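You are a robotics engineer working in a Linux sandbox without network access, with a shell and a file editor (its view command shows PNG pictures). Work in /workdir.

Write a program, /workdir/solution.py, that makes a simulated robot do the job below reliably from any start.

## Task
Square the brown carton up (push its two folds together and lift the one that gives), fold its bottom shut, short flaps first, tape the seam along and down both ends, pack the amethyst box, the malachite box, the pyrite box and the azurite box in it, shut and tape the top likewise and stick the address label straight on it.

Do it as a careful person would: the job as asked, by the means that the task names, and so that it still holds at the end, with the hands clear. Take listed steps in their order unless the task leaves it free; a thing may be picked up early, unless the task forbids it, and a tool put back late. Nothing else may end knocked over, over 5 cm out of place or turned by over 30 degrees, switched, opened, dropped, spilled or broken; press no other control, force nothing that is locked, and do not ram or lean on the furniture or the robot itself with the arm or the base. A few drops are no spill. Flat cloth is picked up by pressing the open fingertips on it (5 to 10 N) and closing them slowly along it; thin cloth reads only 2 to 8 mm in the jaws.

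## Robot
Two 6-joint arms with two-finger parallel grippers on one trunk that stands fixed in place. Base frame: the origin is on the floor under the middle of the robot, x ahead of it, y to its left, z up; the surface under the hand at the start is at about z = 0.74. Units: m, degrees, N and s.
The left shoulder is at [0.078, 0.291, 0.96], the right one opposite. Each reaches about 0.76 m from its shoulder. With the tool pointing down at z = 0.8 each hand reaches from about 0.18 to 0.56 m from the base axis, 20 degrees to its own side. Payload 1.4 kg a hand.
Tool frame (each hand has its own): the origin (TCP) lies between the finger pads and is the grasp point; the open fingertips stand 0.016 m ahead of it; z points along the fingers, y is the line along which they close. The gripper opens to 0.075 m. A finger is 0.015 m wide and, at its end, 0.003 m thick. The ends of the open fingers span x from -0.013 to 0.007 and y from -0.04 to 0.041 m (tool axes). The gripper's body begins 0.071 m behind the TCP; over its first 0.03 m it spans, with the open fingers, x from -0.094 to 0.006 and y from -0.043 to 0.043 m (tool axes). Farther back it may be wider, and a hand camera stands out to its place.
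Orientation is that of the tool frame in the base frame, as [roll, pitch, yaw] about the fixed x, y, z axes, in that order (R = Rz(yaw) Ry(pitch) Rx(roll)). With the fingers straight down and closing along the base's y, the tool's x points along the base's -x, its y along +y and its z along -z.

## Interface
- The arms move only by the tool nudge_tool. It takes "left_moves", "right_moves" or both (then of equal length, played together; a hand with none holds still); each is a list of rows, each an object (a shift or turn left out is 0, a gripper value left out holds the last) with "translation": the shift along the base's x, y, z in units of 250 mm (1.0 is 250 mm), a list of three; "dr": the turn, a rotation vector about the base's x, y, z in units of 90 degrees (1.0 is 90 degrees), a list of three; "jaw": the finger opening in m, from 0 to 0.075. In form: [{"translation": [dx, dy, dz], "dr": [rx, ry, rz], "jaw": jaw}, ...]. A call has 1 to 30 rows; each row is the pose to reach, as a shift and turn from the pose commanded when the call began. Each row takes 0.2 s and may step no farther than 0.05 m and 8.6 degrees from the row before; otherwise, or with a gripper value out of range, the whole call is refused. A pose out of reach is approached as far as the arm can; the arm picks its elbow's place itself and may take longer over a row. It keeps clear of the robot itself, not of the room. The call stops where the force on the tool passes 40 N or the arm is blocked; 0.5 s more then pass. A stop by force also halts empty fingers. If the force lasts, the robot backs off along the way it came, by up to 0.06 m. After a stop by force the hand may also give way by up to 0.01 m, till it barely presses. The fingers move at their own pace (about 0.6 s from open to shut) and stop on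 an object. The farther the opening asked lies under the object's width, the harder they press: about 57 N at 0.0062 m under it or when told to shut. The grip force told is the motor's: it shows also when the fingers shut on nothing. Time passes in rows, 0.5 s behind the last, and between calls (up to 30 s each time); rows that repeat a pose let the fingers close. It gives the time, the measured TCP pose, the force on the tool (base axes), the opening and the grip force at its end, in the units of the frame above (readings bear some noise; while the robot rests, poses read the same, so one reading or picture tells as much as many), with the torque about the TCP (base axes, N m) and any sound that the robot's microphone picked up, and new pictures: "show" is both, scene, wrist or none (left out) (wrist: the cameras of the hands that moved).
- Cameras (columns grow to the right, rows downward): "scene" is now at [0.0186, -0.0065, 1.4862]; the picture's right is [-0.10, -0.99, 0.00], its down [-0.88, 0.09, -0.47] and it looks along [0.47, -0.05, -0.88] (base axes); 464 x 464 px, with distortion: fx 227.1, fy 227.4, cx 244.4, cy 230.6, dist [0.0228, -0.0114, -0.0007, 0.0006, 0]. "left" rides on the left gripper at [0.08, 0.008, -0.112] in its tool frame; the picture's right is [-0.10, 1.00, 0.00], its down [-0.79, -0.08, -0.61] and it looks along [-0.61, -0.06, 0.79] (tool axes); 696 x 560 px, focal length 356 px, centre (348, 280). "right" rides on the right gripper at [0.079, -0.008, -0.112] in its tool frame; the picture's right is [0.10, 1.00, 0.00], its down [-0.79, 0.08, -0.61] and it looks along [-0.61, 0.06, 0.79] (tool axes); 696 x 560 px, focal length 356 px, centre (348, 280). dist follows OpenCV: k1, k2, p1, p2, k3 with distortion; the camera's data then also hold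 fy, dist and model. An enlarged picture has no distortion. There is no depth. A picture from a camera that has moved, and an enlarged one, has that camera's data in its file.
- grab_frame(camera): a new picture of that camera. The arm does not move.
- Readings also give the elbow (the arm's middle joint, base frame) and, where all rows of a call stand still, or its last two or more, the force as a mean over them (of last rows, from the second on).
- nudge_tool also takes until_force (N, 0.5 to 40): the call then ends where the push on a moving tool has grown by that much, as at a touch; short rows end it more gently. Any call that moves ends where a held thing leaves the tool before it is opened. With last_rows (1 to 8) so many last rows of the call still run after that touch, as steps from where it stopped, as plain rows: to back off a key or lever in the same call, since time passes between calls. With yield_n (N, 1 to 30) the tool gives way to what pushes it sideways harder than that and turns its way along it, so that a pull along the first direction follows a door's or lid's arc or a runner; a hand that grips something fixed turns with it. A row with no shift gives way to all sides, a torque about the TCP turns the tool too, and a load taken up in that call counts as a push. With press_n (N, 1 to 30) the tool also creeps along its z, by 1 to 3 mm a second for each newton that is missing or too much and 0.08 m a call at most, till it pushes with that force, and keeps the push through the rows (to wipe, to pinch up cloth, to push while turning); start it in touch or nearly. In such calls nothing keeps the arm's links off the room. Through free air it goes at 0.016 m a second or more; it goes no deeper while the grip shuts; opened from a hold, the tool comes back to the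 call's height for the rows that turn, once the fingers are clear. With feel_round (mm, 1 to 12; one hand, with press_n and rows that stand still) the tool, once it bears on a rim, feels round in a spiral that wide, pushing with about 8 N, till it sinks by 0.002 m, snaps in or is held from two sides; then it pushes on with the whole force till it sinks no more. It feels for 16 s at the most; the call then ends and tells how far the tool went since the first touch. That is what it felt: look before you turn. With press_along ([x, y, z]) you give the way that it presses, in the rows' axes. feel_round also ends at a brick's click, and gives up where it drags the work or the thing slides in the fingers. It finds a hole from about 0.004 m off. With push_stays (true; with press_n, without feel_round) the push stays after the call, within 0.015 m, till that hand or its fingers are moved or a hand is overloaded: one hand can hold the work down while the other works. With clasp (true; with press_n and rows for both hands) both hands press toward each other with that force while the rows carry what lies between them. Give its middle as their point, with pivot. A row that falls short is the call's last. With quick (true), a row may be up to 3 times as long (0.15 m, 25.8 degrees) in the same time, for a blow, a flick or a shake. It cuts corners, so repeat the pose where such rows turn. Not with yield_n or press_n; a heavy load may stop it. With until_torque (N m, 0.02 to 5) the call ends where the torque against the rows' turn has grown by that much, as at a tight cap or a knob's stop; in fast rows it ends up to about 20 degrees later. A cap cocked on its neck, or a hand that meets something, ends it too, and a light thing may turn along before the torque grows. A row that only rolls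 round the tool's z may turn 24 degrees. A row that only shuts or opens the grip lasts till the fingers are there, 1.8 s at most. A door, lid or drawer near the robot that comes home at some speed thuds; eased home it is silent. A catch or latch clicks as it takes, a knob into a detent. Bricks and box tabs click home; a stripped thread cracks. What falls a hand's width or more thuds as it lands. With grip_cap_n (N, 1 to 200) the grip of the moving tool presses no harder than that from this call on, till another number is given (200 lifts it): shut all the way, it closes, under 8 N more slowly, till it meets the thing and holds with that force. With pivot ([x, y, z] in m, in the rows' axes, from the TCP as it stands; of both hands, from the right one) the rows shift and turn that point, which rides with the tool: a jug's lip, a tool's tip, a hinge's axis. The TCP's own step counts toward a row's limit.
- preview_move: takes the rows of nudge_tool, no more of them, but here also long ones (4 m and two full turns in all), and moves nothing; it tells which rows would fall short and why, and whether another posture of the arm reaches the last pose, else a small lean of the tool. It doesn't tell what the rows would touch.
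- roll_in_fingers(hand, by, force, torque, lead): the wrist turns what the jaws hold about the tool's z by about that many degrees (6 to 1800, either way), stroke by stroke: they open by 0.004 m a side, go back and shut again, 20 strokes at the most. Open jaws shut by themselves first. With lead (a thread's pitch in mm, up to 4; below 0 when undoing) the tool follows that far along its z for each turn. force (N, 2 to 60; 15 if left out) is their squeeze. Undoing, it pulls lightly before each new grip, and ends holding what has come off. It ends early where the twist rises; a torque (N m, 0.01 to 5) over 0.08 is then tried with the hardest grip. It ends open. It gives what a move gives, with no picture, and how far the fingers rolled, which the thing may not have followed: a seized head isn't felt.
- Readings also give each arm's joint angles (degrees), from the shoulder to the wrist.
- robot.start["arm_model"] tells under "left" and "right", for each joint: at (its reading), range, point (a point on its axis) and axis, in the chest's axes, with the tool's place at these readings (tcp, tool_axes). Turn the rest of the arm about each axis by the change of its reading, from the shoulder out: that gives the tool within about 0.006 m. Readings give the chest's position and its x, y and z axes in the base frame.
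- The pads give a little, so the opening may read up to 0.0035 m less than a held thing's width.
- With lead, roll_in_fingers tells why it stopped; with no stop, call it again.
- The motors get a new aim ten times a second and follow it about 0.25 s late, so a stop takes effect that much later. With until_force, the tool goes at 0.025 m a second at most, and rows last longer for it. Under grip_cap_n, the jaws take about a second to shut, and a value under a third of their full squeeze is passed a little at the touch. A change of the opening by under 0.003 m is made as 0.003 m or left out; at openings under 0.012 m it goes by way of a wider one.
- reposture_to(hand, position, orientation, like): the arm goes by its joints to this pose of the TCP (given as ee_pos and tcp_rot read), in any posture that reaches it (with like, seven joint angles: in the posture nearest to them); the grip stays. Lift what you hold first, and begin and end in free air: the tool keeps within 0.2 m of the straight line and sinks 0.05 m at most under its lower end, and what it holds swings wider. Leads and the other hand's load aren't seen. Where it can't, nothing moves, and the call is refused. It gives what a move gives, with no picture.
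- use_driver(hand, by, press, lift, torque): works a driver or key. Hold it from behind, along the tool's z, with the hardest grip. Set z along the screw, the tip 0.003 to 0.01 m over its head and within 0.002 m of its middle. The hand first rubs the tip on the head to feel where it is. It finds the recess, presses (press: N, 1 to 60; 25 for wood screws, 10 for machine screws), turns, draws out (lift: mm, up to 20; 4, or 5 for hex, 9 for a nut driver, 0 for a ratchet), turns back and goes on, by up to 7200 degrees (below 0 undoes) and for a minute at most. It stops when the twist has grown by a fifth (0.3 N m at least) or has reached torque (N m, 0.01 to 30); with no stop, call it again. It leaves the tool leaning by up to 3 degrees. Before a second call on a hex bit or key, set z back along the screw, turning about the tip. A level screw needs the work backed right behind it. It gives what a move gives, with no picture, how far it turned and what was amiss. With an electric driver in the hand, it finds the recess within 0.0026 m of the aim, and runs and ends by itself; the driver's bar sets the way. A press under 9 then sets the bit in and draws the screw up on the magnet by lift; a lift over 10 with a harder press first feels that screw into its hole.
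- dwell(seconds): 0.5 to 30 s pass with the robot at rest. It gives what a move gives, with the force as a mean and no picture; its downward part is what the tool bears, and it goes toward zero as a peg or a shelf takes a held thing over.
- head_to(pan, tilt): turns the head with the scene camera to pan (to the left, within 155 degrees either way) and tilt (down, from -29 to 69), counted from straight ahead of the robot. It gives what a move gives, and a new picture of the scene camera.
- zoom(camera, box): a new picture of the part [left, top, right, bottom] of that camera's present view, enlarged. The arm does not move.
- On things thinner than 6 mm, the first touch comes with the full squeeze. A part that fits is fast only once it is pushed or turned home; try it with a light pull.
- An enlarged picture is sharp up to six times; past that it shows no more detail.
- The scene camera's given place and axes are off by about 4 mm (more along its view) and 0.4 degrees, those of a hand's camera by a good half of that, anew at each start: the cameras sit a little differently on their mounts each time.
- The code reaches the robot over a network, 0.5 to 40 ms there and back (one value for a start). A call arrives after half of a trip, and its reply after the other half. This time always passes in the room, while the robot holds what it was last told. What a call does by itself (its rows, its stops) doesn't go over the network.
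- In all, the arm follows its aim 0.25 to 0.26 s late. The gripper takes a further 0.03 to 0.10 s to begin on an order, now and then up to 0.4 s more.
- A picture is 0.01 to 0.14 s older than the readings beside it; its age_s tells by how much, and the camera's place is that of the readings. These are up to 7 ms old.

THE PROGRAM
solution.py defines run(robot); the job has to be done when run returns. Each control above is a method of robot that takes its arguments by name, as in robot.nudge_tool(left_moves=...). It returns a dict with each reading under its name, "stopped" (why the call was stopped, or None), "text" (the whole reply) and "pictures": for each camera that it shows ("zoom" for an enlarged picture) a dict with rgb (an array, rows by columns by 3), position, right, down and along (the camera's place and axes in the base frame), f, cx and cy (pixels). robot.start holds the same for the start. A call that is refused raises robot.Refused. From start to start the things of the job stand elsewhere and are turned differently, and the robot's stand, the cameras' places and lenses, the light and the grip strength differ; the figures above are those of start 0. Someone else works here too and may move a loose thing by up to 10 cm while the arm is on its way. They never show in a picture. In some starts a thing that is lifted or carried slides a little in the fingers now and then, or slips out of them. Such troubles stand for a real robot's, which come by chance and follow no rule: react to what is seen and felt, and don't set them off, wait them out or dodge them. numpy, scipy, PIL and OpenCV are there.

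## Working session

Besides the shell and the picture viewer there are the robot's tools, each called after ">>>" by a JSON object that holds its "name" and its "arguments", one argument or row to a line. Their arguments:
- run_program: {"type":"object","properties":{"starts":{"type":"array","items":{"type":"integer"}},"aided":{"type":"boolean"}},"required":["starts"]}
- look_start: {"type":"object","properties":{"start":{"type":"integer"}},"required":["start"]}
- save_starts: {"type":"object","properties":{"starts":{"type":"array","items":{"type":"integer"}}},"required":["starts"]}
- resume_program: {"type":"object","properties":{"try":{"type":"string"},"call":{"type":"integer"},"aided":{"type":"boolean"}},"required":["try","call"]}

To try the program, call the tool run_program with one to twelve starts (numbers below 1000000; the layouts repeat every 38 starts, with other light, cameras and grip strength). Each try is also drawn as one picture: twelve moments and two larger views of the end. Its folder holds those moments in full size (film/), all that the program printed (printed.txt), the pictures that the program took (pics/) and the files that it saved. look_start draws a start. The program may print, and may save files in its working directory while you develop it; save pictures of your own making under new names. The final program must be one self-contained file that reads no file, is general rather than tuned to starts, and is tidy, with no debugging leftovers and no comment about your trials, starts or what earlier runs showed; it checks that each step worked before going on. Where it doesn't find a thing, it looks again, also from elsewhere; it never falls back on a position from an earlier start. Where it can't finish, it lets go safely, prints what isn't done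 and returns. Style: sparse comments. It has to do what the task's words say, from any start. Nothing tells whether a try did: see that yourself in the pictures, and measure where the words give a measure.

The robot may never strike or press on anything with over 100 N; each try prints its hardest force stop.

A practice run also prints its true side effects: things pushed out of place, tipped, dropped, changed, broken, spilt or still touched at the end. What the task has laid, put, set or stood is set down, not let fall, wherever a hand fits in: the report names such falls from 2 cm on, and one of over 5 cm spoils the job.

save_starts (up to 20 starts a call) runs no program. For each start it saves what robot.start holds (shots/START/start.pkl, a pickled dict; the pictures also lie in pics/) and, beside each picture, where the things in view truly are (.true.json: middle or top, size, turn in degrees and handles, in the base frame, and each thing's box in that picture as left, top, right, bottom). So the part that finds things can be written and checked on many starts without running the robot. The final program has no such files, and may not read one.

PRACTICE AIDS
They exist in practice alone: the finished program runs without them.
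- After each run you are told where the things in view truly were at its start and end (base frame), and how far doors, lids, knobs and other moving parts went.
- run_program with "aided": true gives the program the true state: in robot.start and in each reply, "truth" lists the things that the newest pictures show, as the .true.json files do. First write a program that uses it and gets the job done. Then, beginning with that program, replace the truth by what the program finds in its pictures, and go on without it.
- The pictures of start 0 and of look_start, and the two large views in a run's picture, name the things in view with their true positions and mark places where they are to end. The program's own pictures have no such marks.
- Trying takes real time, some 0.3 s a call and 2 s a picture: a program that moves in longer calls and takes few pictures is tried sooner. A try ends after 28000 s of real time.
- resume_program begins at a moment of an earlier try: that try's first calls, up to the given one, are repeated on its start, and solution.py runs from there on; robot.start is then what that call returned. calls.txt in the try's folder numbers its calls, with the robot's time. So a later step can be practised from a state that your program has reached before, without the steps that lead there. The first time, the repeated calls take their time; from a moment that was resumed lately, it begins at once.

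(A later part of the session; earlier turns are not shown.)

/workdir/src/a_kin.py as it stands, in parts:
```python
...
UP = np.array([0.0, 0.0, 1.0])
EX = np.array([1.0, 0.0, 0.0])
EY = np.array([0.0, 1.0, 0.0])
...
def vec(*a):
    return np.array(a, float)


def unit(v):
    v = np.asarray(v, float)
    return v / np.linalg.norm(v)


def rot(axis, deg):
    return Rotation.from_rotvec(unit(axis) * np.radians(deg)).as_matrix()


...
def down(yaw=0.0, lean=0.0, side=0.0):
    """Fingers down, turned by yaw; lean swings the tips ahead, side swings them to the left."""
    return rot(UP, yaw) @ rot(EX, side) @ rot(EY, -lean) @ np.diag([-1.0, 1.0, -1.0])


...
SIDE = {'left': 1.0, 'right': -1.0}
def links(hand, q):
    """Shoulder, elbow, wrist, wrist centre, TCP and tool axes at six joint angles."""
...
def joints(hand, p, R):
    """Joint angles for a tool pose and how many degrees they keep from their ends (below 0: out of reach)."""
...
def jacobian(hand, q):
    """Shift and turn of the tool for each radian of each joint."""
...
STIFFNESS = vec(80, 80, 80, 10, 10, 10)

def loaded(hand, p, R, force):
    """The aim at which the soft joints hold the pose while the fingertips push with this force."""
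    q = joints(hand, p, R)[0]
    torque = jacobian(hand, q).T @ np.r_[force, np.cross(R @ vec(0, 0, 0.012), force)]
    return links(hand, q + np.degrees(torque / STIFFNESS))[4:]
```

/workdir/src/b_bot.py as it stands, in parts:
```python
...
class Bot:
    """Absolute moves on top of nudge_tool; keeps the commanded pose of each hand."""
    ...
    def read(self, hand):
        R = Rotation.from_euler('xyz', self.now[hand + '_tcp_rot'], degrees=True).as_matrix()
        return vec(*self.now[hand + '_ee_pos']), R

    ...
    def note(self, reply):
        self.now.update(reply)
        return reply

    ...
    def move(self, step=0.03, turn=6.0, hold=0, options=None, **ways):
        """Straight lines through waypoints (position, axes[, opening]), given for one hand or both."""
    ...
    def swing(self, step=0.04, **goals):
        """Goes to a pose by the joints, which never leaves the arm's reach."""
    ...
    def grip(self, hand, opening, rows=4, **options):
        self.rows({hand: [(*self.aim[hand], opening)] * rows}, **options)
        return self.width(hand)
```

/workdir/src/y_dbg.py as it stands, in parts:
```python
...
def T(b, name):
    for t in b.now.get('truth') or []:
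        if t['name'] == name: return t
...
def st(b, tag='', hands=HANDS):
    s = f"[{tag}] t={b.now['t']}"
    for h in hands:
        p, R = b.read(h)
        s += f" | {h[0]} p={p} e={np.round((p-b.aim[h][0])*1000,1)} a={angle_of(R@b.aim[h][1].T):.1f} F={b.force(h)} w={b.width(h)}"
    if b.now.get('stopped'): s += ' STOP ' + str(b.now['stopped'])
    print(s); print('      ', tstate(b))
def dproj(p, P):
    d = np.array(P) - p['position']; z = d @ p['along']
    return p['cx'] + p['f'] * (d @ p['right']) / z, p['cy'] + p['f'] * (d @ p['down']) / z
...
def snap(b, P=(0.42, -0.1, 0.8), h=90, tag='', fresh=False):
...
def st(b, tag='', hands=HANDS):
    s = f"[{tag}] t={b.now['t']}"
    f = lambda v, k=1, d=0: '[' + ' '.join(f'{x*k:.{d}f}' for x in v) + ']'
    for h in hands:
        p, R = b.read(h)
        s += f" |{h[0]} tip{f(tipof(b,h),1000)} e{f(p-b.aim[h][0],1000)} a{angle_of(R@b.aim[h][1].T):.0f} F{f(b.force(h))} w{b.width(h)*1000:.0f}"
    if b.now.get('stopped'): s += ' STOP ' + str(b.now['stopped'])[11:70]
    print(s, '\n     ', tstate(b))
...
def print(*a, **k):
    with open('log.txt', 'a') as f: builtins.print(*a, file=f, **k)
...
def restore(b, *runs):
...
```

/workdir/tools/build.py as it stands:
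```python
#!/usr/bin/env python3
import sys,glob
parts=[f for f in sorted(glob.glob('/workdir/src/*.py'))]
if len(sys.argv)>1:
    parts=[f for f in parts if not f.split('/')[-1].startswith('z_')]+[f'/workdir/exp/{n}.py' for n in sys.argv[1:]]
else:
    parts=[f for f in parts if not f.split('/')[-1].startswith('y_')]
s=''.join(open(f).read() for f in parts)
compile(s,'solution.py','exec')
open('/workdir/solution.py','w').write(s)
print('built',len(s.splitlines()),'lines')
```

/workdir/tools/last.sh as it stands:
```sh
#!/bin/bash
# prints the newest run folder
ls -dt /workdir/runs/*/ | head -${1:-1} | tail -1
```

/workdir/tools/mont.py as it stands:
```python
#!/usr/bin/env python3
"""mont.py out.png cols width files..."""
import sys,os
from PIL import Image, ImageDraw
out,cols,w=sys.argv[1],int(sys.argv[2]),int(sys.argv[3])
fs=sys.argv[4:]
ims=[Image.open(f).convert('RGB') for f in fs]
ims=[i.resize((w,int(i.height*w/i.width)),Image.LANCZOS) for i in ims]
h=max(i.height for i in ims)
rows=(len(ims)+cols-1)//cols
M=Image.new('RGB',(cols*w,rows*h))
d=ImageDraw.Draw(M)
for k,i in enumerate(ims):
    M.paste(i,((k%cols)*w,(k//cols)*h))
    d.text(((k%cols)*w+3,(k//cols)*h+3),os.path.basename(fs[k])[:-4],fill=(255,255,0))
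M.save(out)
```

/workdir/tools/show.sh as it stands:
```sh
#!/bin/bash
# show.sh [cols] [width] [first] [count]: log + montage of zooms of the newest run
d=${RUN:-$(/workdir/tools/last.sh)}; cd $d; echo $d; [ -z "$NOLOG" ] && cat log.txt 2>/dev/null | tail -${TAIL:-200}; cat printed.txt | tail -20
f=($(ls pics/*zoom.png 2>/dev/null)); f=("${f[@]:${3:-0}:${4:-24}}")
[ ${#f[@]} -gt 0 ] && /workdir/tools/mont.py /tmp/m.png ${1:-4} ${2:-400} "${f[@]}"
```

View /tmp/m.png

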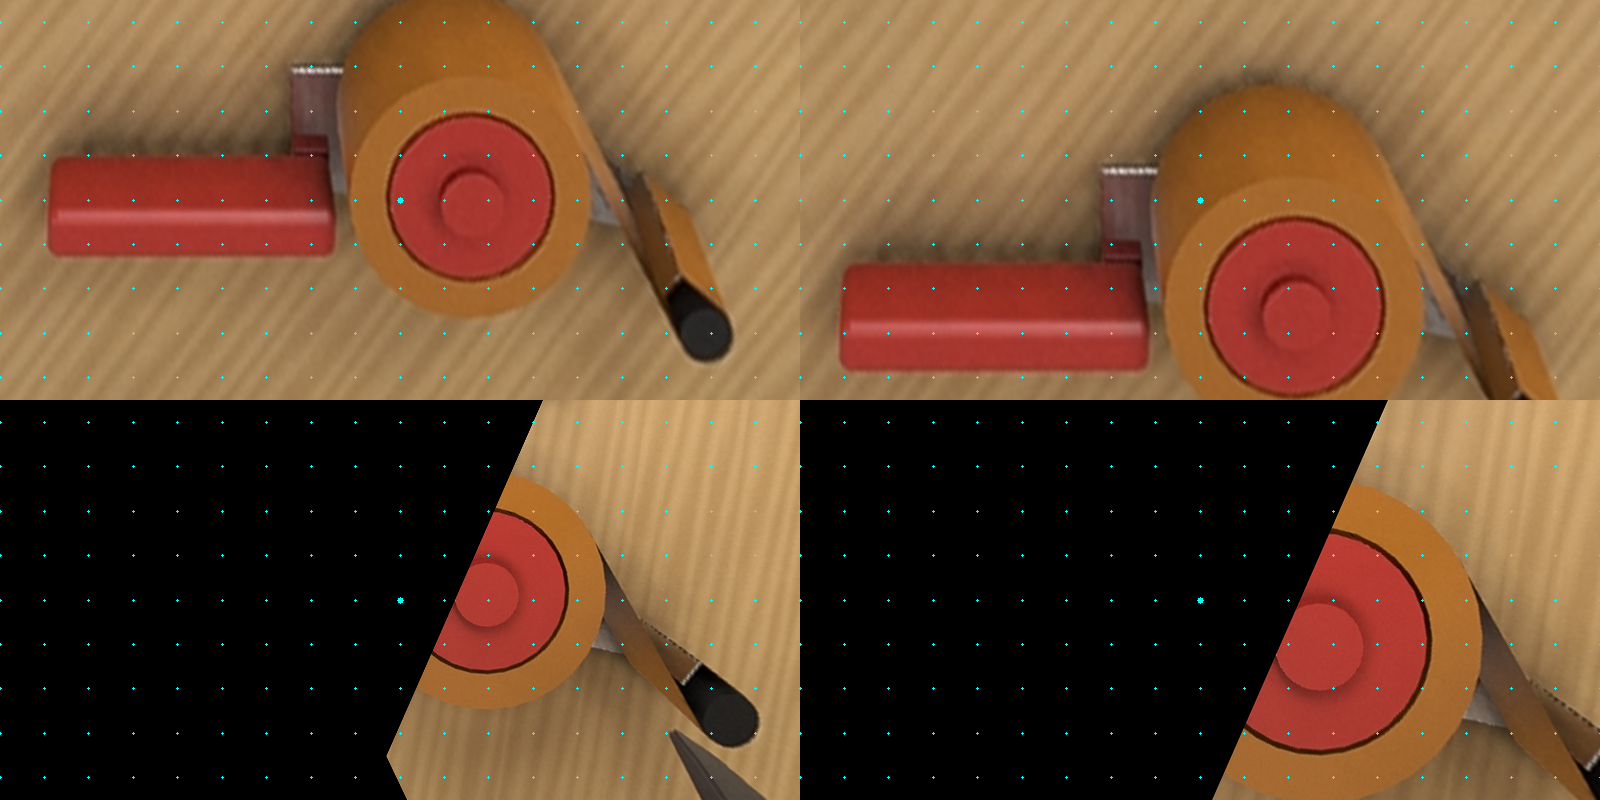

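```bash
cd /workdir && cat > exp/gun0.py <<'EOF'

ROLLER=vec(0.142,-0.051,0)
def gunframe(t,phi):
    t=unit(t); d=-UP; c,s=np.cos(np.radians(phi)),np.sin(np.radians(phi))
    gx=c*d+s*t; gy=s*d-c*t
    return np.column_stack([gx,gy,np.cross(gx,gy)])
GRIP=vec(-0.062,-0.017,0.0); LEAN=40
def held(P,G):
    return P+G@(GRIP-ROLLER), G@down(0,LEAN)
def roller(b):
    p,R=b.read('right'); G=R@down(0,LEAN).T
    return p-G@(GRIP-ROLLER)
def gunst(b,tag):
    g=T(b,'red tape gun'); st(b,tag,['right']); print('      roller',np.round(roller(b)*1000), 'gun',g and {k:v for k,v in g.items() if k not in('name','size')}, b.now.get('sound'), [t['name'] for t in b.now['truth'] if 'tape' in t['name']])
def takegun(b,c=(0.464,-0.406,0.769),yaw=10):
    G=rot(UP,yaw); P=vec(*c)+G@ROLLER
    p,R=held(P,G)
    b.swing(right=(p+vec(0,0,0.12),R,0.06))
    b.move(right=[(p+vec(0,0,0.03),R),(p,R)],step=0.02); gunst(b,'at gun')
    b.grip('right',0,5); gunst(b,'grip')
    b.move(right=[(p+vec(0,0,0.02),R)],step=0.01); gunst(b,'lift')
    b.move(right=[(p+vec(0,0,0.2),R)],step=0.03); gunst(b,'lift')
EOF
cat > exp/gun1.py <<'EOF'

def run(robot):
    b=Bot(robot)
    q=vec(-40,-5,115,62,90,-30)
    b.swing(left=links('left',q)[4:])
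    b.note(robot.head_to(pan=-20,tilt=58))
    takegun(b)
    snap(b,(0.45,-0.4,0.95),100,'lifted')
    G=gunframe(-EX,-29)
    P=vec(0.52,-0.17,0.85)
    print(joints('right',*held(P,G)))
    b.swing(right=held(P,G)); gunst(b,'over')
    snap(b,(0.48,-0.2,0.9),100,'over')
    for z in (0.79,0.77,0.76,0.75,0.74):
        b.move(right=[held(vec(0.52,-0.17,z),G)],step=0.01); gunst(b,f'down {z}')
    snap(b,(0.48,-0.17,0.76),50,'down')
    for x in (0.49,0.46,0.43,0.40):
        b.move(right=[held(vec(x,-0.17,0.74),G)],step=0.01); gunst(b,f'x {x}')
    snap(b,(0.45,-0.17,0.76),50,'rolled')
    print(b.now['text'])
EOF
python tools/build.py gun0 gun1
```

```text
built 393 lines
```

>>> {"name": "run_program", "arguments": {
  "starts": [4],
  "aided": true
}}

```text
start 4: the program ran to its end; ended at 26 s after 22 calls; force stops 0; side effects: swap gun is still touched; picture: runs/019_start4/film.png
truly, at the start (base frame, m): brown carton middle [0.43, -0.035, 0.742], turned -90.0 degrees; amethyst box middle [0.335, 0.172, 0.757], turned -85.0 degrees; brown carton inside top [0.387, -0.035, 0.813], turned -90.0 degrees; malachite box middle [0.328, 0.37, 0.757], turned -53.0 degrees; pyrite box middle [0.577, 0.111, 0.757], turned 16.0 degrees; azurite box middle [0.462, 0.319, 0.757], turned -9.0 degrees; address label middle [0.56, 0.22, 0.815], turned -90.0 degrees; brown carton left bottom flap middle [0.35, 0.0, 0.748], turned to 0.0 degrees (shut 90.0, open 0.0); brown carton front bottom flap middle [0.346, -0.035, 0.742], turned to 0.0 degrees (shut 90.0, open 0.0); brown carton left wall middle [0.429, 0.0, 0.748], turned to 2.0 degrees (shut 90.0, open 0.0); brown carton back bottom flap middle [0.346, -0.175, 0.751], turned to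 0.0 degrees (shut 90.0, open 0.0); brown carton back wall middle [0.43, -0.175, 0.751], turned to 178.0 degrees (shut 90.0, open 0.0); brown carton left top flap middle [0.509, 0.0, 0.748], turned to 0.0 degrees (shut 90.0, open 0.0); brown carton front top flap middle [0.513, -0.035, 0.742], turned to 0.0 degrees (shut 90.0, open 0.0); label feeder middle [0.586, 0.22, 0.777], turned -90.0 degrees; brown carton back top flap middle [0.513, -0.175, 0.751], turned to 0.0 degrees (shut 90.0, open 0.0)
truly, at the end (base frame, m): brown carton middle [0.43, -0.035, 0.745], turned -90.0 degrees; amethyst box middle [0.335, 0.172, 0.757], turned -85.0 degrees; brown carton inside top [0.387, -0.037, 0.817], turned -90.0 degrees; malachite box middle [0.328, 0.37, 0.757], turned -53.0 degrees; pyrite box middle [0.577, 0.111, 0.757], turned 16.0 degrees; azurite box middle [0.462, 0.319, 0.757], turned -9.0 degrees; address label middle [0.56, 0.22, 0.815], turned -90.0 degrees; red tape gun middle [0.39, -0.166, 0.908], turned 2.0 degrees; brown carton back bottom flap middle [0.346, -0.175, 0.749], turned to 0.0 degrees (shut 90.0, open 0.0); brown carton back wall middle [0.43, -0.175, 0.749], turned to 178.0 degrees (shut 90.0, open 0.0); brown carton front bottom flap middle [0.346, -0.035, 0.745], turned to 0.0 degrees (shut 90.0, open 0.0); brown carton left bottom flap middle [0.35, 0.0, 0.753], turned to 0.0 degrees (shut 90.0, open 0.0); brown carton back top flap middle [0.513, -0.175, 0.749], turned to 0.4 degrees (shut 90.0, open 0.0); brown carton left wall middle [0.429, 0.0, 0.753], turned to 2.0 degrees (shut 90.0, open 0.0); brown carton front top flap middle [0.513, -0.035, 0.745], turned to 0.0 degrees (shut 90.0, open 0.0); brown carton left top flap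 middle [0.509, 0.0, 0.753], turned to 0.0 degrees (shut 90.0, open 0.0)
truly, parts that move: brown carton left bottom flap turns from 90 (shut) to 0 (open) degrees: 0 at the start, 0 to 0 on the way, 0 at the end; brown carton front bottom flap turns from 90 (shut) to 0 (open) degrees: 0 at the start, 0 to 0 on the way, 0 at the end; brown carton left wall turns from 90 (shut) to 0 (open) degrees: 2 at the start, 2 to 2 on the way, 2 at the end; brown carton back bottom flap turns from 90 (shut) to 0 (open) degrees: 0 at the start, 0 to 0 on the way, 0 at the end; brown carton back wall turns from 90 (shut) to 0 (open) degrees: 178 at the start, 178 to 178 on the way, 178 at the end; brown carton left top flap turns from 90 (shut) to 0 (open) degrees: 0 at the start, 0 to 0 on the way, 0 at the end; brown carton front top flap turns from 90 (shut) to 0 (open) degrees: 0 at the start, 0 to 0 on the way, 0 at the end; brown carton back top flap turns from 90 (shut) to 0 (open) degrees: 0 at the start, 0 to 0.5 on the way, 0.4 at the end
```

```bash
cd /workdir && tools/show.sh | grep -v '^      C\|^       W' | cut -c1-220
```

```text
/workdir/runs/019_start4/
[at gun] t=8.5 |r tip[420 -433 761] e[1 -2 2] a0 F[-0 0 2] w60 
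      roller [ 614. -434.  772.] gun {'centre': [0.464, -0.406, 0.769], 'yaw': 10.0, 'tilt': 0, 'foot_top_z': [0.74, 0.798], 'handles': [[0.375, -0.439, 0.769]]} None ['red tape gun']
[grip] t=10.3 |r tip[419 -434 760] e[1 -2 2] a0 F[-2 1 1] w22 
      roller [ 614. -435.  771.] gun {'centre': [0.464, -0.405, 0.769], 'yaw': 10.0, 'tilt': 0, 'foot_top_z': [0.74, 0.798], 'handles': [[0.375, -0.438, 0.769]]} None ['red tape gun']
[lift] t=11.2 |r tip[410 -429 769] e[-8 2 -9] a2 F[3 -1 -4] w22 
      roller [ 605. -431.  772.] gun {'centre': [0.455, -0.401, 0.775], 'yaw': 10.0, 'tilt': 2, 'foot_top_z': [0.739, 0.811], 'handles': [[0.366, -0.433, 0.778]]} None ['red tape gun']
[lift] t=13.0 |r tip[401 -429 937] e[-16 2 -21] a6 F[-0 0 -6] w22 
      roller [ 596. -432.  929.] gun {'centre': [0.447, -0.4, 0.939], 'yaw': 10.0, 'tilt': 6, 'foot_top_z': [0.893, 0.985], 'handles': [[0.358, -0.433, 0.947]]} None ['red tape gun']
[lifted] t=13.0 |l tip[237 476 938] e[-0 0 1] a0 F[1 -1 0] w75 |r tip[401 -429 937] e[-16 2 -21] a6 F[-0 0 -6] w22 
(array([ -4.12  ,  12.4366, 100.7935,  42.3054,  38.1446,  84.1607]), np.float64(33.83926131122591))
[over] t=16.6 |r tip[452 -166 1009] e[-4 -6 -24] a6 F[-5 2 -6] w22 
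      roller [ 498. -188.  821.] gun {'centre': [0.486, -0.18, 0.969], 'yaw': -10.0, 'tilt': 86, 'foot_top_z': [0.802, 1.136], 'handles': [[0.434, -0.174, 1.048]]} None ['red tape gun']
[over] t=16.6 |l tip[237 476 938] e[-0 0 1] a0 F[0 0 0] w75 |r tip[452 -166 1009] e[-4 -6 -24] a6 F[-5 2 -6] w22 
[down 0.79] t=18.4 |r tip[452 -166 953] e[-4 -5 -20] a6 F[-0 0 -3] w22 
      roller [ 500. -188.  766.] gun {'centre': [0.487, -0.18, 0.914], 'yaw': -10.0, 'tilt': 86, 'foot_top_z': [0.746, 1.081], 'handles': [[0.434, -0.173, 0.992]]} None ['red tape gun']
[down 0.77] t=19.4 |r tip[457 -164 949] e[0 -4 -4] a2 F[0 -0 -0] w22 
      roller [ 516. -181.  765.] gun {'centre': [0.494, -0.176, 0.912], 'yaw': -5.0, 'tilt': 88, 'foot_top_z': [0.746, 1.078], 'handles': [[0.437, -0.172, 0.988]]} None ['red tape gun']
[down 0.76] t=20.1 |r tip[460 -163 947] e[2 -3 3] a1 F[-0 -1 2] w22 
      roller [ 525. -176.  764.] gun {'centre': [0.498, -0.173, 0.912], 'yaw': -3.0, 'tilt': 89, 'foot_top_z': [0.746, 1.077], 'handles': [[0.438, -0.172, 0.985]]} None ['red tape gun']
[down 0.75] t=20.9 |r tip[462 -161 945] e[4 -2 10] a2 F[-0 -0 2] w22 
      roller [ 532. -172.  763.] gun {'centre': [0.501, -0.171, 0.91], 'yaw': -1.0, 'tilt': 89, 'foot_top_z': [0.746, 1.075], 'handles': [[0.439, -0.171, 0.982]]} None ['red tape gun']
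[down 0.74] t=21.6 |r tip[464 -160 942] e[7 -0 17] a4 F[0 -1 4] w22 
      roller [ 541. -167.  763.] gun {'centre': [0.505, -0.169, 0.909], 'yaw': 1.0, 'tilt': 90, 'foot_top_z': [0.746, 1.072], 'handles': [[0.441, -0.17, 0.979]]} None ['red tape gun']
[down] t=21.6 |l tip[237 476 938] e[-0 0 1] a0 F[1 -1 0] w75 |r tip[464 -160 942] e[7 -0 17] a4 F[0 -1 4] w22 
[x 0.49] t=22.8 |r tip[439 -158 940] e[11 1 15] a6 F[2 -0 2] w22 
      roller [ 520. -165.  763.] gun {'centre': [0.481, -0.167, 0.908], 'yaw': 2.0, 'tilt': 90, 'foot_top_z': [0.746, 1.07], 'handles': [[0.414, -0.169, 0.975]]} None ['red tape gun']
[x 0.46] t=24.0 |r tip[407 -158 940] e[10 2 15] a6 F[2 -0 2] w22 
      roller [ 490. -165.  764.] gun {'centre': [0.449, -0.166, 0.908], 'yaw': 2.0, 'tilt': 90, 'foot_top_z': [0.747, 1.07], 'handles': [[0.382, -0.168, 0.975]]} None ['red tape gun']
[x 0.43] t=25.1 |r tip[378 -158 940] e[10 1 15] a6 F[2 -0 3] w22 
      roller [ 460. -164.  764.] gun {'centre': [0.42, -0.165, 0.908], 'yaw': 2.0, 'tilt': 90, 'foot_top_z': [0.747, 1.07], 'handles': [[0.352, -0.168, 0.975]]} None ['red tape gun']
[x 0.4] t=26.3 |r tip[348 -158 940] e[10 1 15] a6 F[2 -0 3] w22 
      roller [ 430. -164.  763.] gun {'centre': [0.39, -0.166, 0.908], 'yaw': 2.0, 'tilt': 90, 'foot_top_z': [0.747, 1.07], 'handles': [[0.322, -0.168, 0.975]]} None ['red tape gun']
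[rolled] t=26.3 |l tip[237 476 938] e[-0 0 1] a0 F[0 1 -0] w75 |r tip[348 -158 940] e[10 1 15] a6 F[2 -0 3] w22 
4.65 times; it has an f, cx and cy of its own
```

View /tmp/m.png

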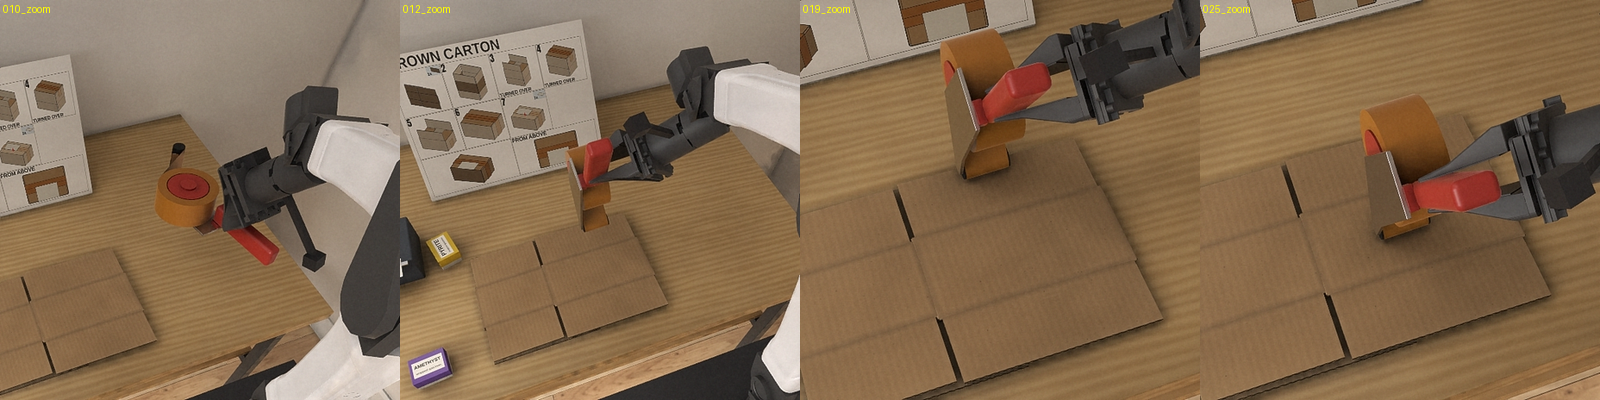

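```bash
cd /workdir && python - <<'EOF'
import re
s=open('src/a_kin.py').read()
old=s[s.index('def loaded('):]
new='''def loaded(hand, p, R, force, torque=None):
    """The aim at which the soft joints hold the pose while the tool gives this force (at the fingertips if no torque)."""
    q = joints(hand, p, R)[0]
    if torque is None:
        torque = np.cross(R @ vec(0, 0, 0.012), force)
    return links(hand, q + np.degrees(jacobian(hand, q).T @ np.r_[force, torque] / STIFFNESS))[4:]
'''
open('src/a_kin.py','w').write(s.replace(old,new))
EOF
cat >> src/y_dbg.py <<'EOF'
CAMPOS=vec(0.08,0,-0.112); CAMDIR=unit(vec(-0.61,0,0.79))
def viewpose(eye,target):
    a=unit(vec(*target)-vec(*eye)); y=unit(np.cross(UP,a)); x=np.cross(y,a)
    R=np.column_stack([x,y,a])@np.column_stack([np.cross(EY,CAMDIR),EY,CAMDIR]).T
    return vec(*eye)-R@CAMPOS,R
def wsnap(b,hand,P,h=150,tag=''):
    p,R=b.read(hand); s=SIDE[hand]
    cam=dict(position=p+R@vec(0.08,0.008*s,-0.112),right=R@vec(-0.1*s,1,0),down=R@vec(-0.79,-0.08*s,-0.61),along=R@vec(-0.61,-0.06*s,0.79),f=356,cx=348,cy=280)
    u,v=dproj(cam,P); u=min(max(u,h),696-h); v=min(max(v,h),560-h)
    return b.note(b.robot.zoom(camera=hand,box=[int(u-h),int(v-h),int(u+h),int(v+h)]))['pictures']['zoom']
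EOF
cat >> exp/gun0.py <<'EOF'
WEIGHT=4.5; COM=vec(0.02,-0.005,-0.003)
def gaim(P,G,push=None):
    p,R=held(P,G); f=vec(0,0,0) if push is None else vec(*push)
    return loaded('right',p,R,f+UP*WEIGHT,np.cross(P-p,f)+np.cross(P+G@(COM-ROLLER)-p,UP*WEIGHT))
EOF
cat > exp/gun2.py <<'EOF'

def run(robot):
    b=Bot(robot); restore(b,'019_start4')
    v=viewpose((0.46,0.10,0.90),(0.46,-0.17,0.77)); print(v,joints('left',*v))
    b.swing(left=(*v,0.075))
    C=(0.46,-0.165,0.79)
    wsnap(b,'left',C,130)
    G=gunframe(-EX,-29)
    b.move(right=[gaim(vec(0.43,-0.165,0.763),G,(0,0,-8))],step=0.01); gunst(b,'8N')
    b.move(right=[gaim(vec(0.39,-0.165,0.763),G,(0,0,-8))],step=0.01); gunst(b,'8N')
    wsnap(b,'left',C,130)
    b.move(right=[gaim(vec(0.39,-0.165,0.763),G,(0,0,0))],step=0.01); gunst(b,'0N')
    for z in (0.78,0.80,0.83):
        b.move(right=[gaim(vec(0.39,-0.165,z),G)],step=0.01); gunst(b,f'up {z}')
        wsnap(b,'left',C,130)
    snap(b,(0.45,-0.17,0.76),50,'rolled')
EOF
python tools/build.py gun0 gun2
```

```text
built 404 lines
```

>>> {"name": "resume_program", "arguments": {
  "try": "019_start4",
  "call": 22,
  "aided": true
}}

```text
start 4: the program ran to its end; ended at 39 s after 14 calls; force stops 0; side effects: swap gun is still touched; picture: runs/020_start4/film.png
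truly, at the start (base frame, m): brown carton middle [0.43, -0.035, 0.742], turned -90.0 degrees; amethyst box middle [0.335, 0.172, 0.757], turned -85.0 degrees; brown carton inside top [0.387, -0.035, 0.813], turned -90.0 degrees; malachite box middle [0.328, 0.37, 0.757], turned -53.0 degrees; pyrite box middle [0.577, 0.111, 0.757], turned 16.0 degrees; azurite box middle [0.462, 0.319, 0.757], turned -9.0 degrees; address label middle [0.56, 0.22, 0.815], turned -90.0 degrees; brown carton left bottom flap middle [0.35, 0.0, 0.748], turned to 0.0 degrees (shut 90.0, open 0.0); brown carton front bottom flap middle [0.346, -0.035, 0.742], turned to 0.0 degrees (shut 90.0, open 0.0); brown carton left wall middle [0.429, 0.0, 0.748], turned to 2.0 degrees (shut 90.0, open 0.0); brown carton back bottom flap middle [0.346, -0.175, 0.751], turned to 0.0 degrees (shut 90.0, open 0.0); brown carton back wall middle [0.43, -0.175, 0.751], turned to 178.0 degrees (shut 90.0, open 0.0); brown carton left top flap middle [0.509, 0.0, 0.748], turned to 0.0 degrees (shut 90.0, open 0.0); brown carton front top flap middle [0.513, -0.035, 0.742], turned to 0.0 degrees (shut 90.0, open 0.0); label feeder middle [0.586, 0.22, 0.777], turned -90.0 degrees; brown carton back top flap middle [0.513, -0.175, 0.751], turned to 0.0 degrees (shut 90.0, open 0.0)
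truly, at the end (base frame, m): brown carton middle [0.43, -0.035, 0.742], turned -90.0 degrees; amethyst box middle [0.335, 0.172, 0.757], turned -85.0 degrees; brown carton inside top [0.387, -0.035, 0.813], turned -90.0 degrees; malachite box middle [0.328, 0.37, 0.757], turned -53.0 degrees; pyrite box middle [0.577, 0.111, 0.757], turned 16.0 degrees; azurite box middle [0.462, 0.319, 0.757], turned -9.0 degrees; address label middle [0.56, 0.22, 0.815], turned -90.0 degrees; red tape gun middle [0.365, -0.163, 0.976], turned 1.0 degrees; brown carton left wall middle [0.429, 0.0, 0.748], turned to 2.0 degrees (shut 90.0, open 0.0); brown carton left top flap middle [0.509, 0.0, 0.748], turned to 0.0 degrees (shut 90.0, open 0.0); brown carton front top flap middle [0.513, -0.035, 0.742], turned to 0.0 degrees (shut 90.0, open 0.0); brown carton left bottom flap middle [0.35, 0.0, 0.748], turned to 0.0 degrees (shut 90.0, open 0.0); brown carton front bottom flap middle [0.346, -0.035, 0.742], turned to 0.0 degrees (shut 90.0, open 0.0); brown carton back wall middle [0.43, -0.175, 0.751], turned to 178.0 degrees (shut 90.0, open 0.0); brown carton back top flap middle [0.513, -0.175, 0.75], turned to 0.4 degrees (shut 90.0, open 0.0); brown carton back bottom flap middle [0.346, -0.175, 0.751], turned to 0.0 degrees (shut 90.0, open 0.0)
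truly, parts that move: brown carton left bottom flap turns from 90 (shut) to 0 (open) degrees: 0 at the start, 0 to 0 on the way, 0 at the end; brown carton front bottom flap turns from 90 (shut) to 0 (open) degrees: 0 at the start, 0 to 0 on the way, 0 at the end; brown carton left wall turns from 90 (shut) to 0 (open) degrees: 2 at the start, 2 to 2 on the way, 2 at the end; brown carton back bottom flap turns from 90 (shut) to 0 (open) degrees: 0 at the start, 0 to 0 on the way, 0 at the end; brown carton back wall turns from 90 (shut) to 0 (open) degrees: 178 at the start, 178 to 178 on the way, 178 at the end; brown carton left top flap turns from 90 (shut) to 0 (open) degrees: 0 at the start, 0 to 0 on the way, 0 at the end; brown carton front top flap turns from 90 (shut) to 0 (open) degrees: 0 at the start, 0 to 0 on the way, 0 at the end; brown carton back top flap turns from 90 (shut) to 0 (open) degrees: 0 at the start, 0 to 0.5 on the way, 0.4 at the end
```

```bash
cd /workdir && tools/show.sh 3 520| grep -v '^       W' | cut -c1-160 | sed "s/'foot.*//; s/W [0-9?].*//"
```

```text
/workdir/runs/020_start4/
(array([ 0.46  , -0.0217,  0.8357]), array([[ 0.   ,  1.   ,  0.   ],
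       [ 0.894,  0.   , -0.448],
       [-0.448,  0.   , -0.894]])) (array([ 35.6194,  50.7663,  64.854 ,  48.1097,  68.642 , -51.2925]), np.float64(39.89028532084808))
[8N] t=32.1 |r tip[365 -155 946] e[6 2 18] a7 F[-3 0 3] w22 
      C[0.43, -0.035, 0.745] y-90 t2 
      roller [ 429. -165.  763.] gun {'centre': [0.404, -0.165, 0.912], 'yaw': 0.0, 'tilt': 90, 
[8N] t=33.5 |r tip[330 -155 947] e[11 3 17] a6 F[2 -1 2] w22 
      C[0.43, -0.035, 0.745] y-90 t2 
      roller [ 394. -165.  763.] gun {'centre': [0.369, -0.164, 0.912], 'yaw': 0.0, 'tilt': 90, 
[0N] t=35.1 |r tip[328 -154 950] e[-4 -3 -18] a5 F[-0 -0 -2] w22 
      C[0.43, -0.035, 0.742] y-90 t0 
      roller [ 393. -162.  767.] gun {'centre': [0.366, -0.163, 0.912], 'yaw': 0.0, 'tilt': 90, 
[up 0.78] t=36.0 |r tip[326 -154 963] e[-6 -4 -21] a6 F[-2 -0 -5] w22 
      C[0.43, -0.035, 0.742] y-90 t0 
      roller [ 389. -163.  779.] gun {'centre': [0.364, -0.163, 0.925], 'yaw': 1.0, 'tilt': 90, 
[up 0.8] t=37.2 |r tip[326 -153 984] e[-5 -3 -21] a6 F[1 -1 -6] w22 
      C[0.43, -0.035, 0.742] y-90 t0 
      roller [ 388. -161.  800.] gun {'centre': [0.364, -0.163, 0.945], 'yaw': 1.0, 'tilt': 90, 
[up 0.83] t=38.7 |r tip[327 -154 1014] e[-3 -4 -21] a6 F[0 0 -6] w22 
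      C[0.43, -0.035, 0.742] y-90 t0 
      roller [ 389. -162.  830.] gun {'centre': [0.365, -0.163, 0.976], 'yaw': 1.0, 'tilt': 90, 
[rolled] t=38.7 |l tip[461 -33 827] e[1 -1 4] a0 F[-2 1 1] w75 |r tip[327 -154 1014] e[-3 -4 -21] a6 F[0 0 -6] w22 
      C[0.43, -0.035, 0.742] y-90 t0 
```

View /tmp/m.png

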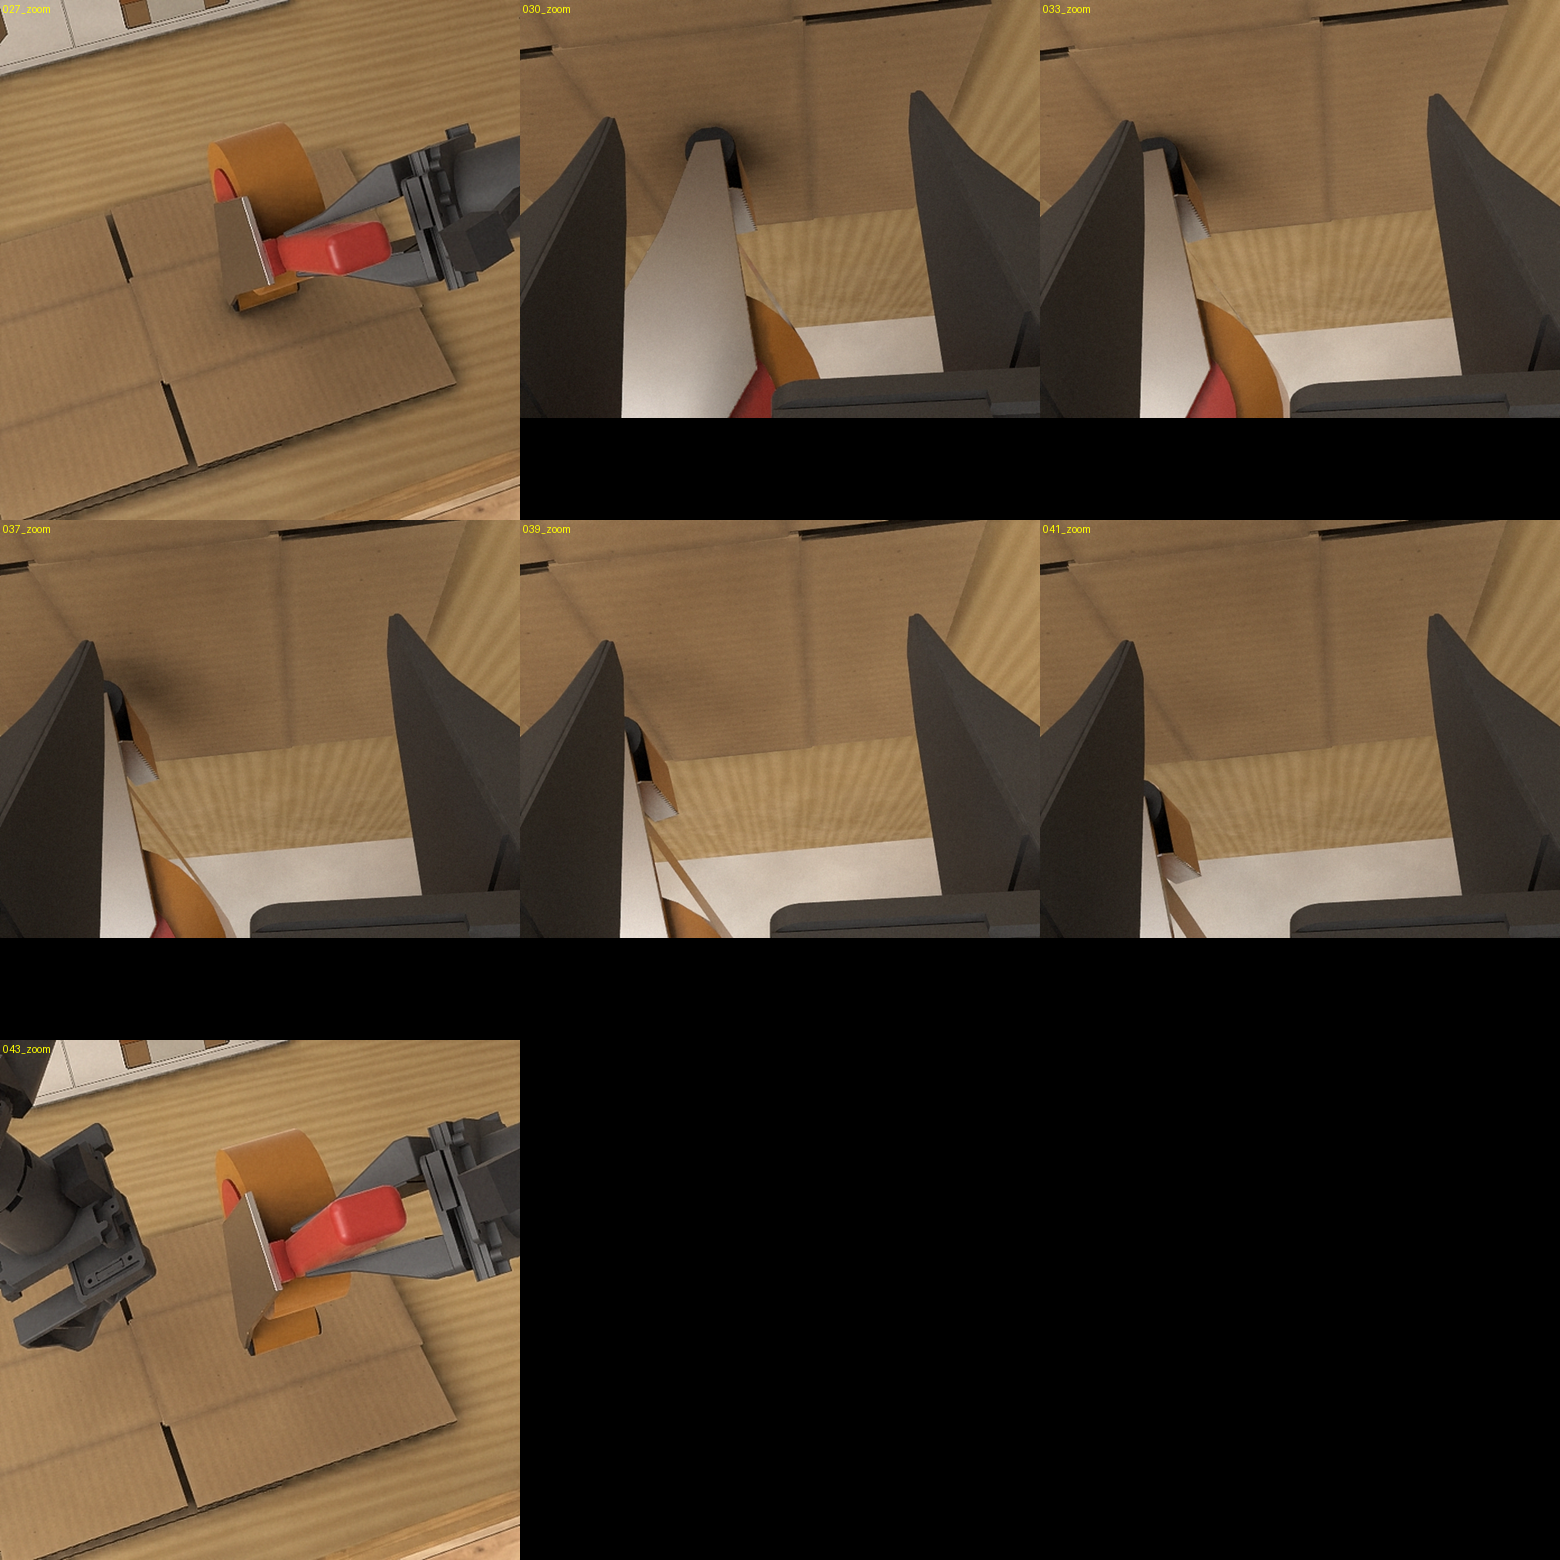

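```bash
cd /workdir && cat > exp/gun3.py <<'EOF'

def run(robot):
    b=Bot(robot); restore(b,'020_start4')
    q=vec(-40,-5,115,62,90,-30)
    b.swing(left=links('left',q)[4:])
    for phi,F in ((-29,8),(-29,16),(20,10),(-60,10)):
        G=gunframe(-EX,phi)
        b.move(right=[gaim(vec(0.46,0.0,0.80),G)]); gunst(b,f'over {phi}')
        b.move(right=[gaim(vec(0.46,0.0,0.765),G),gaim(vec(0.46,0.0,0.762),G,(0,0,-F))],step=0.01,hold=5); gunst(b,'press')
        b.move(right=[gaim(vec(x,0.0,0.762),G,(0,0,-F)) for x in (0.44,0.42,0.40,0.39)],step=0.007); gunst(b,'rolled')
        snap(b,(0.43,0,0.78),45,'rolled')
        b.move(right=[gaim(vec(0.39,0.0,0.765),G),gaim(vec(0.37,-0.03,0.80),G)],step=0.01); gunst(b,'up')
        snap(b,(0.43,0,0.78),45,'rolled')
EOF
sed -i "s/    g=T(b,'red tape gun'); st.*/    print(f'[{tag}]', 'roller',np.round(roller(b)*1000),'F',b.force('right'),b.now.get('sound') or '',tstate(b)[:38],b.now.get('stopped') or '')/" exp/gun0.py
python tools/build.py gun0 gun3
```

```text
built 401 lines
```

>>> {"name": "resume_program", "arguments": {
  "try": "020_start4",
  "call": 36,
  "aided": true
}}

```text
start 4: the program ran to its end; ended at 85 s after 27 calls; force stops 0; side effects: swap gun is still touched; picture: runs/021_start4/film.png
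truly, at the start (base frame, m): brown carton middle [0.43, -0.035, 0.742], turned -90.0 degrees; amethyst box middle [0.335, 0.172, 0.757], turned -85.0 degrees; brown carton inside top [0.387, -0.035, 0.813], turned -90.0 degrees; malachite box middle [0.328, 0.37, 0.757], turned -53.0 degrees; pyrite box middle [0.577, 0.111, 0.757], turned 16.0 degrees; azurite box middle [0.462, 0.319, 0.757], turned -9.0 degrees; address label middle [0.56, 0.22, 0.815], turned -90.0 degrees; brown carton left bottom flap middle [0.35, 0.0, 0.748], turned to 0.0 degrees (shut 90.0, open 0.0); brown carton front bottom flap middle [0.346, -0.035, 0.742], turned to 0.0 degrees (shut 90.0, open 0.0); brown carton left wall middle [0.429, 0.0, 0.748], turned to 2.0 degrees (shut 90.0, open 0.0); brown carton back bottom flap middle [0.346, -0.175, 0.751], turned to 0.0 degrees (shut 90.0, open 0.0); brown carton back wall middle [0.43, -0.175, 0.751], turned to 178.0 degrees (shut 90.0, open 0.0); brown carton left top flap middle [0.509, 0.0, 0.748], turned to 0.0 degrees (shut 90.0, open 0.0); brown carton front top flap middle [0.513, -0.035, 0.742], turned to 0.0 degrees (shut 90.0, open 0.0); label feeder middle [0.586, 0.22, 0.777], turned -90.0 degrees; brown carton back top flap middle [0.513, -0.175, 0.751], turned to 0.0 degrees (shut 90.0, open 0.0)
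truly, at the end (base frame, m): brown carton middle [0.429, -0.035, 0.742], turned -90.0 degrees; amethyst box middle [0.335, 0.172, 0.757], turned -85.0 degrees; malachite box middle [0.328, 0.37, 0.757], turned -53.0 degrees; pyrite box middle [0.577, 0.111, 0.757], turned 16.0 degrees; azurite box middle [0.462, 0.319, 0.757], turned -9.0 degrees; address label middle [0.56, 0.22, 0.815], turned -90.0 degrees; red tape gun middle [0.278, -0.02, 0.939], turned 4.0 degrees; brown carton left bottom flap middle [0.35, 0.0, 0.748], turned to 0.3 degrees (shut 90.0, open 0.0); brown carton front bottom flap middle [0.346, -0.035, 0.742], turned to 0.0 degrees (shut 90.0, open 0.0); brown carton back bottom flap middle [0.346, -0.175, 0.751], turned to 0.0 degrees (shut 90.0, open 0.0); brown carton left wall middle [0.429, 0.0, 0.748], turned to 2.0 degrees (shut 90.0, open 0.0); brown carton right bottom flap middle [0.35, -0.21, 0.744], turned to 0.0 degrees (shut 90.0, open 0.0); brown carton back wall middle [0.43, -0.175, 0.751], turned to 178.0 degrees (shut 90.0, open 0.0); brown carton left top flap middle [0.509, 0.0, 0.748], turned to 0.0 degrees (shut 90.0, open 0.0); brown carton front top flap middle [0.513, -0.035, 0.742], turned to 0.0 degrees (shut 90.0, open 0.0); brown carton back top flap middle [0.513, -0.175, 0.75], turned to 0.4 degrees (shut 90.0, open 0.0)
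truly, parts that move: brown carton left bottom flap turns from 90 (shut) to 0 (open) degrees: 0 at the start, 0 to 0.4 on the way, 0.3 at the end; brown carton front bottom flap turns from 90 (shut) to 0 (open) degrees: 0 at the start, 0 to 0 on the way, 0 at the end; brown carton left wall turns from 90 (shut) to 0 (open) degrees: 2 at the start, 2 to 2 on the way, 2 at the end; brown carton back bottom flap turns from 90 (shut) to 0 (open) degrees: 0 at the start, 0 to 0 on the way, 0 at the end; brown carton back wall turns from 90 (shut) to 0 (open) degrees: 178 at the start, 178 to 178 on the way, 178 at the end; brown carton left top flap turns from 90 (shut) to 0 (open) degrees: 0 at the start, 0 to 0 on the way, 0 at the end; brown carton front top flap turns from 90 (shut) to 0 (open) degrees: 0 at the start, 0 to 0 on the way, 0 at the end; brown carton back top flap turns from 90 (shut) to 0 (open) degrees: 0 at the start, 0 to 0.4 on the way, 0.4 at the end
```

```bash
cd /workdir && tools/show.sh 4 400 | grep roller
```

```text
[over -29] roller [461.  -0. 802.] F [-2.  -2.3 -4.7]  C[0.43, -0.035, 0.742] y-90 t0 W 2/?/1 
[press] roller [459.   0. 765.] F [-1.1 -0.6  4. ]  C[0.43, -0.035, 0.742] y-90 t0 W 2/?/1 
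[rolled] roller [458.   1. 765.] F [1.9 0.1 4. ]  C[0.43, -0.035, 0.742] y-90 t0 W 2/?/1 
[up] roller [451.  -2. 766.] F [2.2 0.5 2.9]  C[0.43, -0.035, 0.742] y-90 t0 W 2/?/1 
[over -29] roller [424. -15. 770.] F [-0.6  0.4 -6.4]  C[0.43, -0.035, 0.742] y-90 t0 W 2/?/1 
[press] roller [447.  -3. 765.] F [0.4 1.4 4.2]  C[0.43, -0.035, 0.742] y-90 t0 W 2/?/1 
[rolled] roller [444.  -5. 762.] F [1.1 1.2 6.6]  C[0.43, -0.035, 0.742] y-90 t0 W 2/?/1 
[up] roller [439.  -7. 763.] F [2.2 1.3 5.5]  C[0.43, -0.035, 0.742] y-90 t0 W 2/?/1 
[over 20] roller [361. -44. 765.] F [ 1.6  0.4 -3.9]  C[0.43, -0.035, 0.742] y-90 t0 W 2/?/1 
[press] roller [456.  -0. 761.] F [0.5 0.7 5.2]  C[0.43, -0.035, 0.742] y-90 t0 W 2/?/1 
[rolled] roller [414.  -1. 761.] F [4.3 0.1 5.1]  C[0.429, -0.035, 0.742] y-90 t0 W 2/?/ 
[up] roller [376. -25. 810.] F [ 6.4 -0.2 -2.6]  C[0.429, -0.035, 0.742] y-90 t0 W 2/?/ 
[over -60] roller [398. -17. 782.] F [ 2.1  0.2 -3.9]  C[0.429, -0.035, 0.742] y-90 t0 W 2/?/ 
[press] roller [448.   6. 764.] F [-0.7 -0.1  3.2]  C[0.429, -0.035, 0.742] y-90 t0 W 2/?/ 
[rolled] roller [384.   1. 764.] F [1.3 1.  1.9]  C[0.429, -0.035, 0.742] y-90 t0 W 2/?/ 
[up] roller [381.  -7. 841.] F [-0.5  0.7 -4.6]  C[0.429, -0.035, 0.742] y-90 t0 W 2/?/ 
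```

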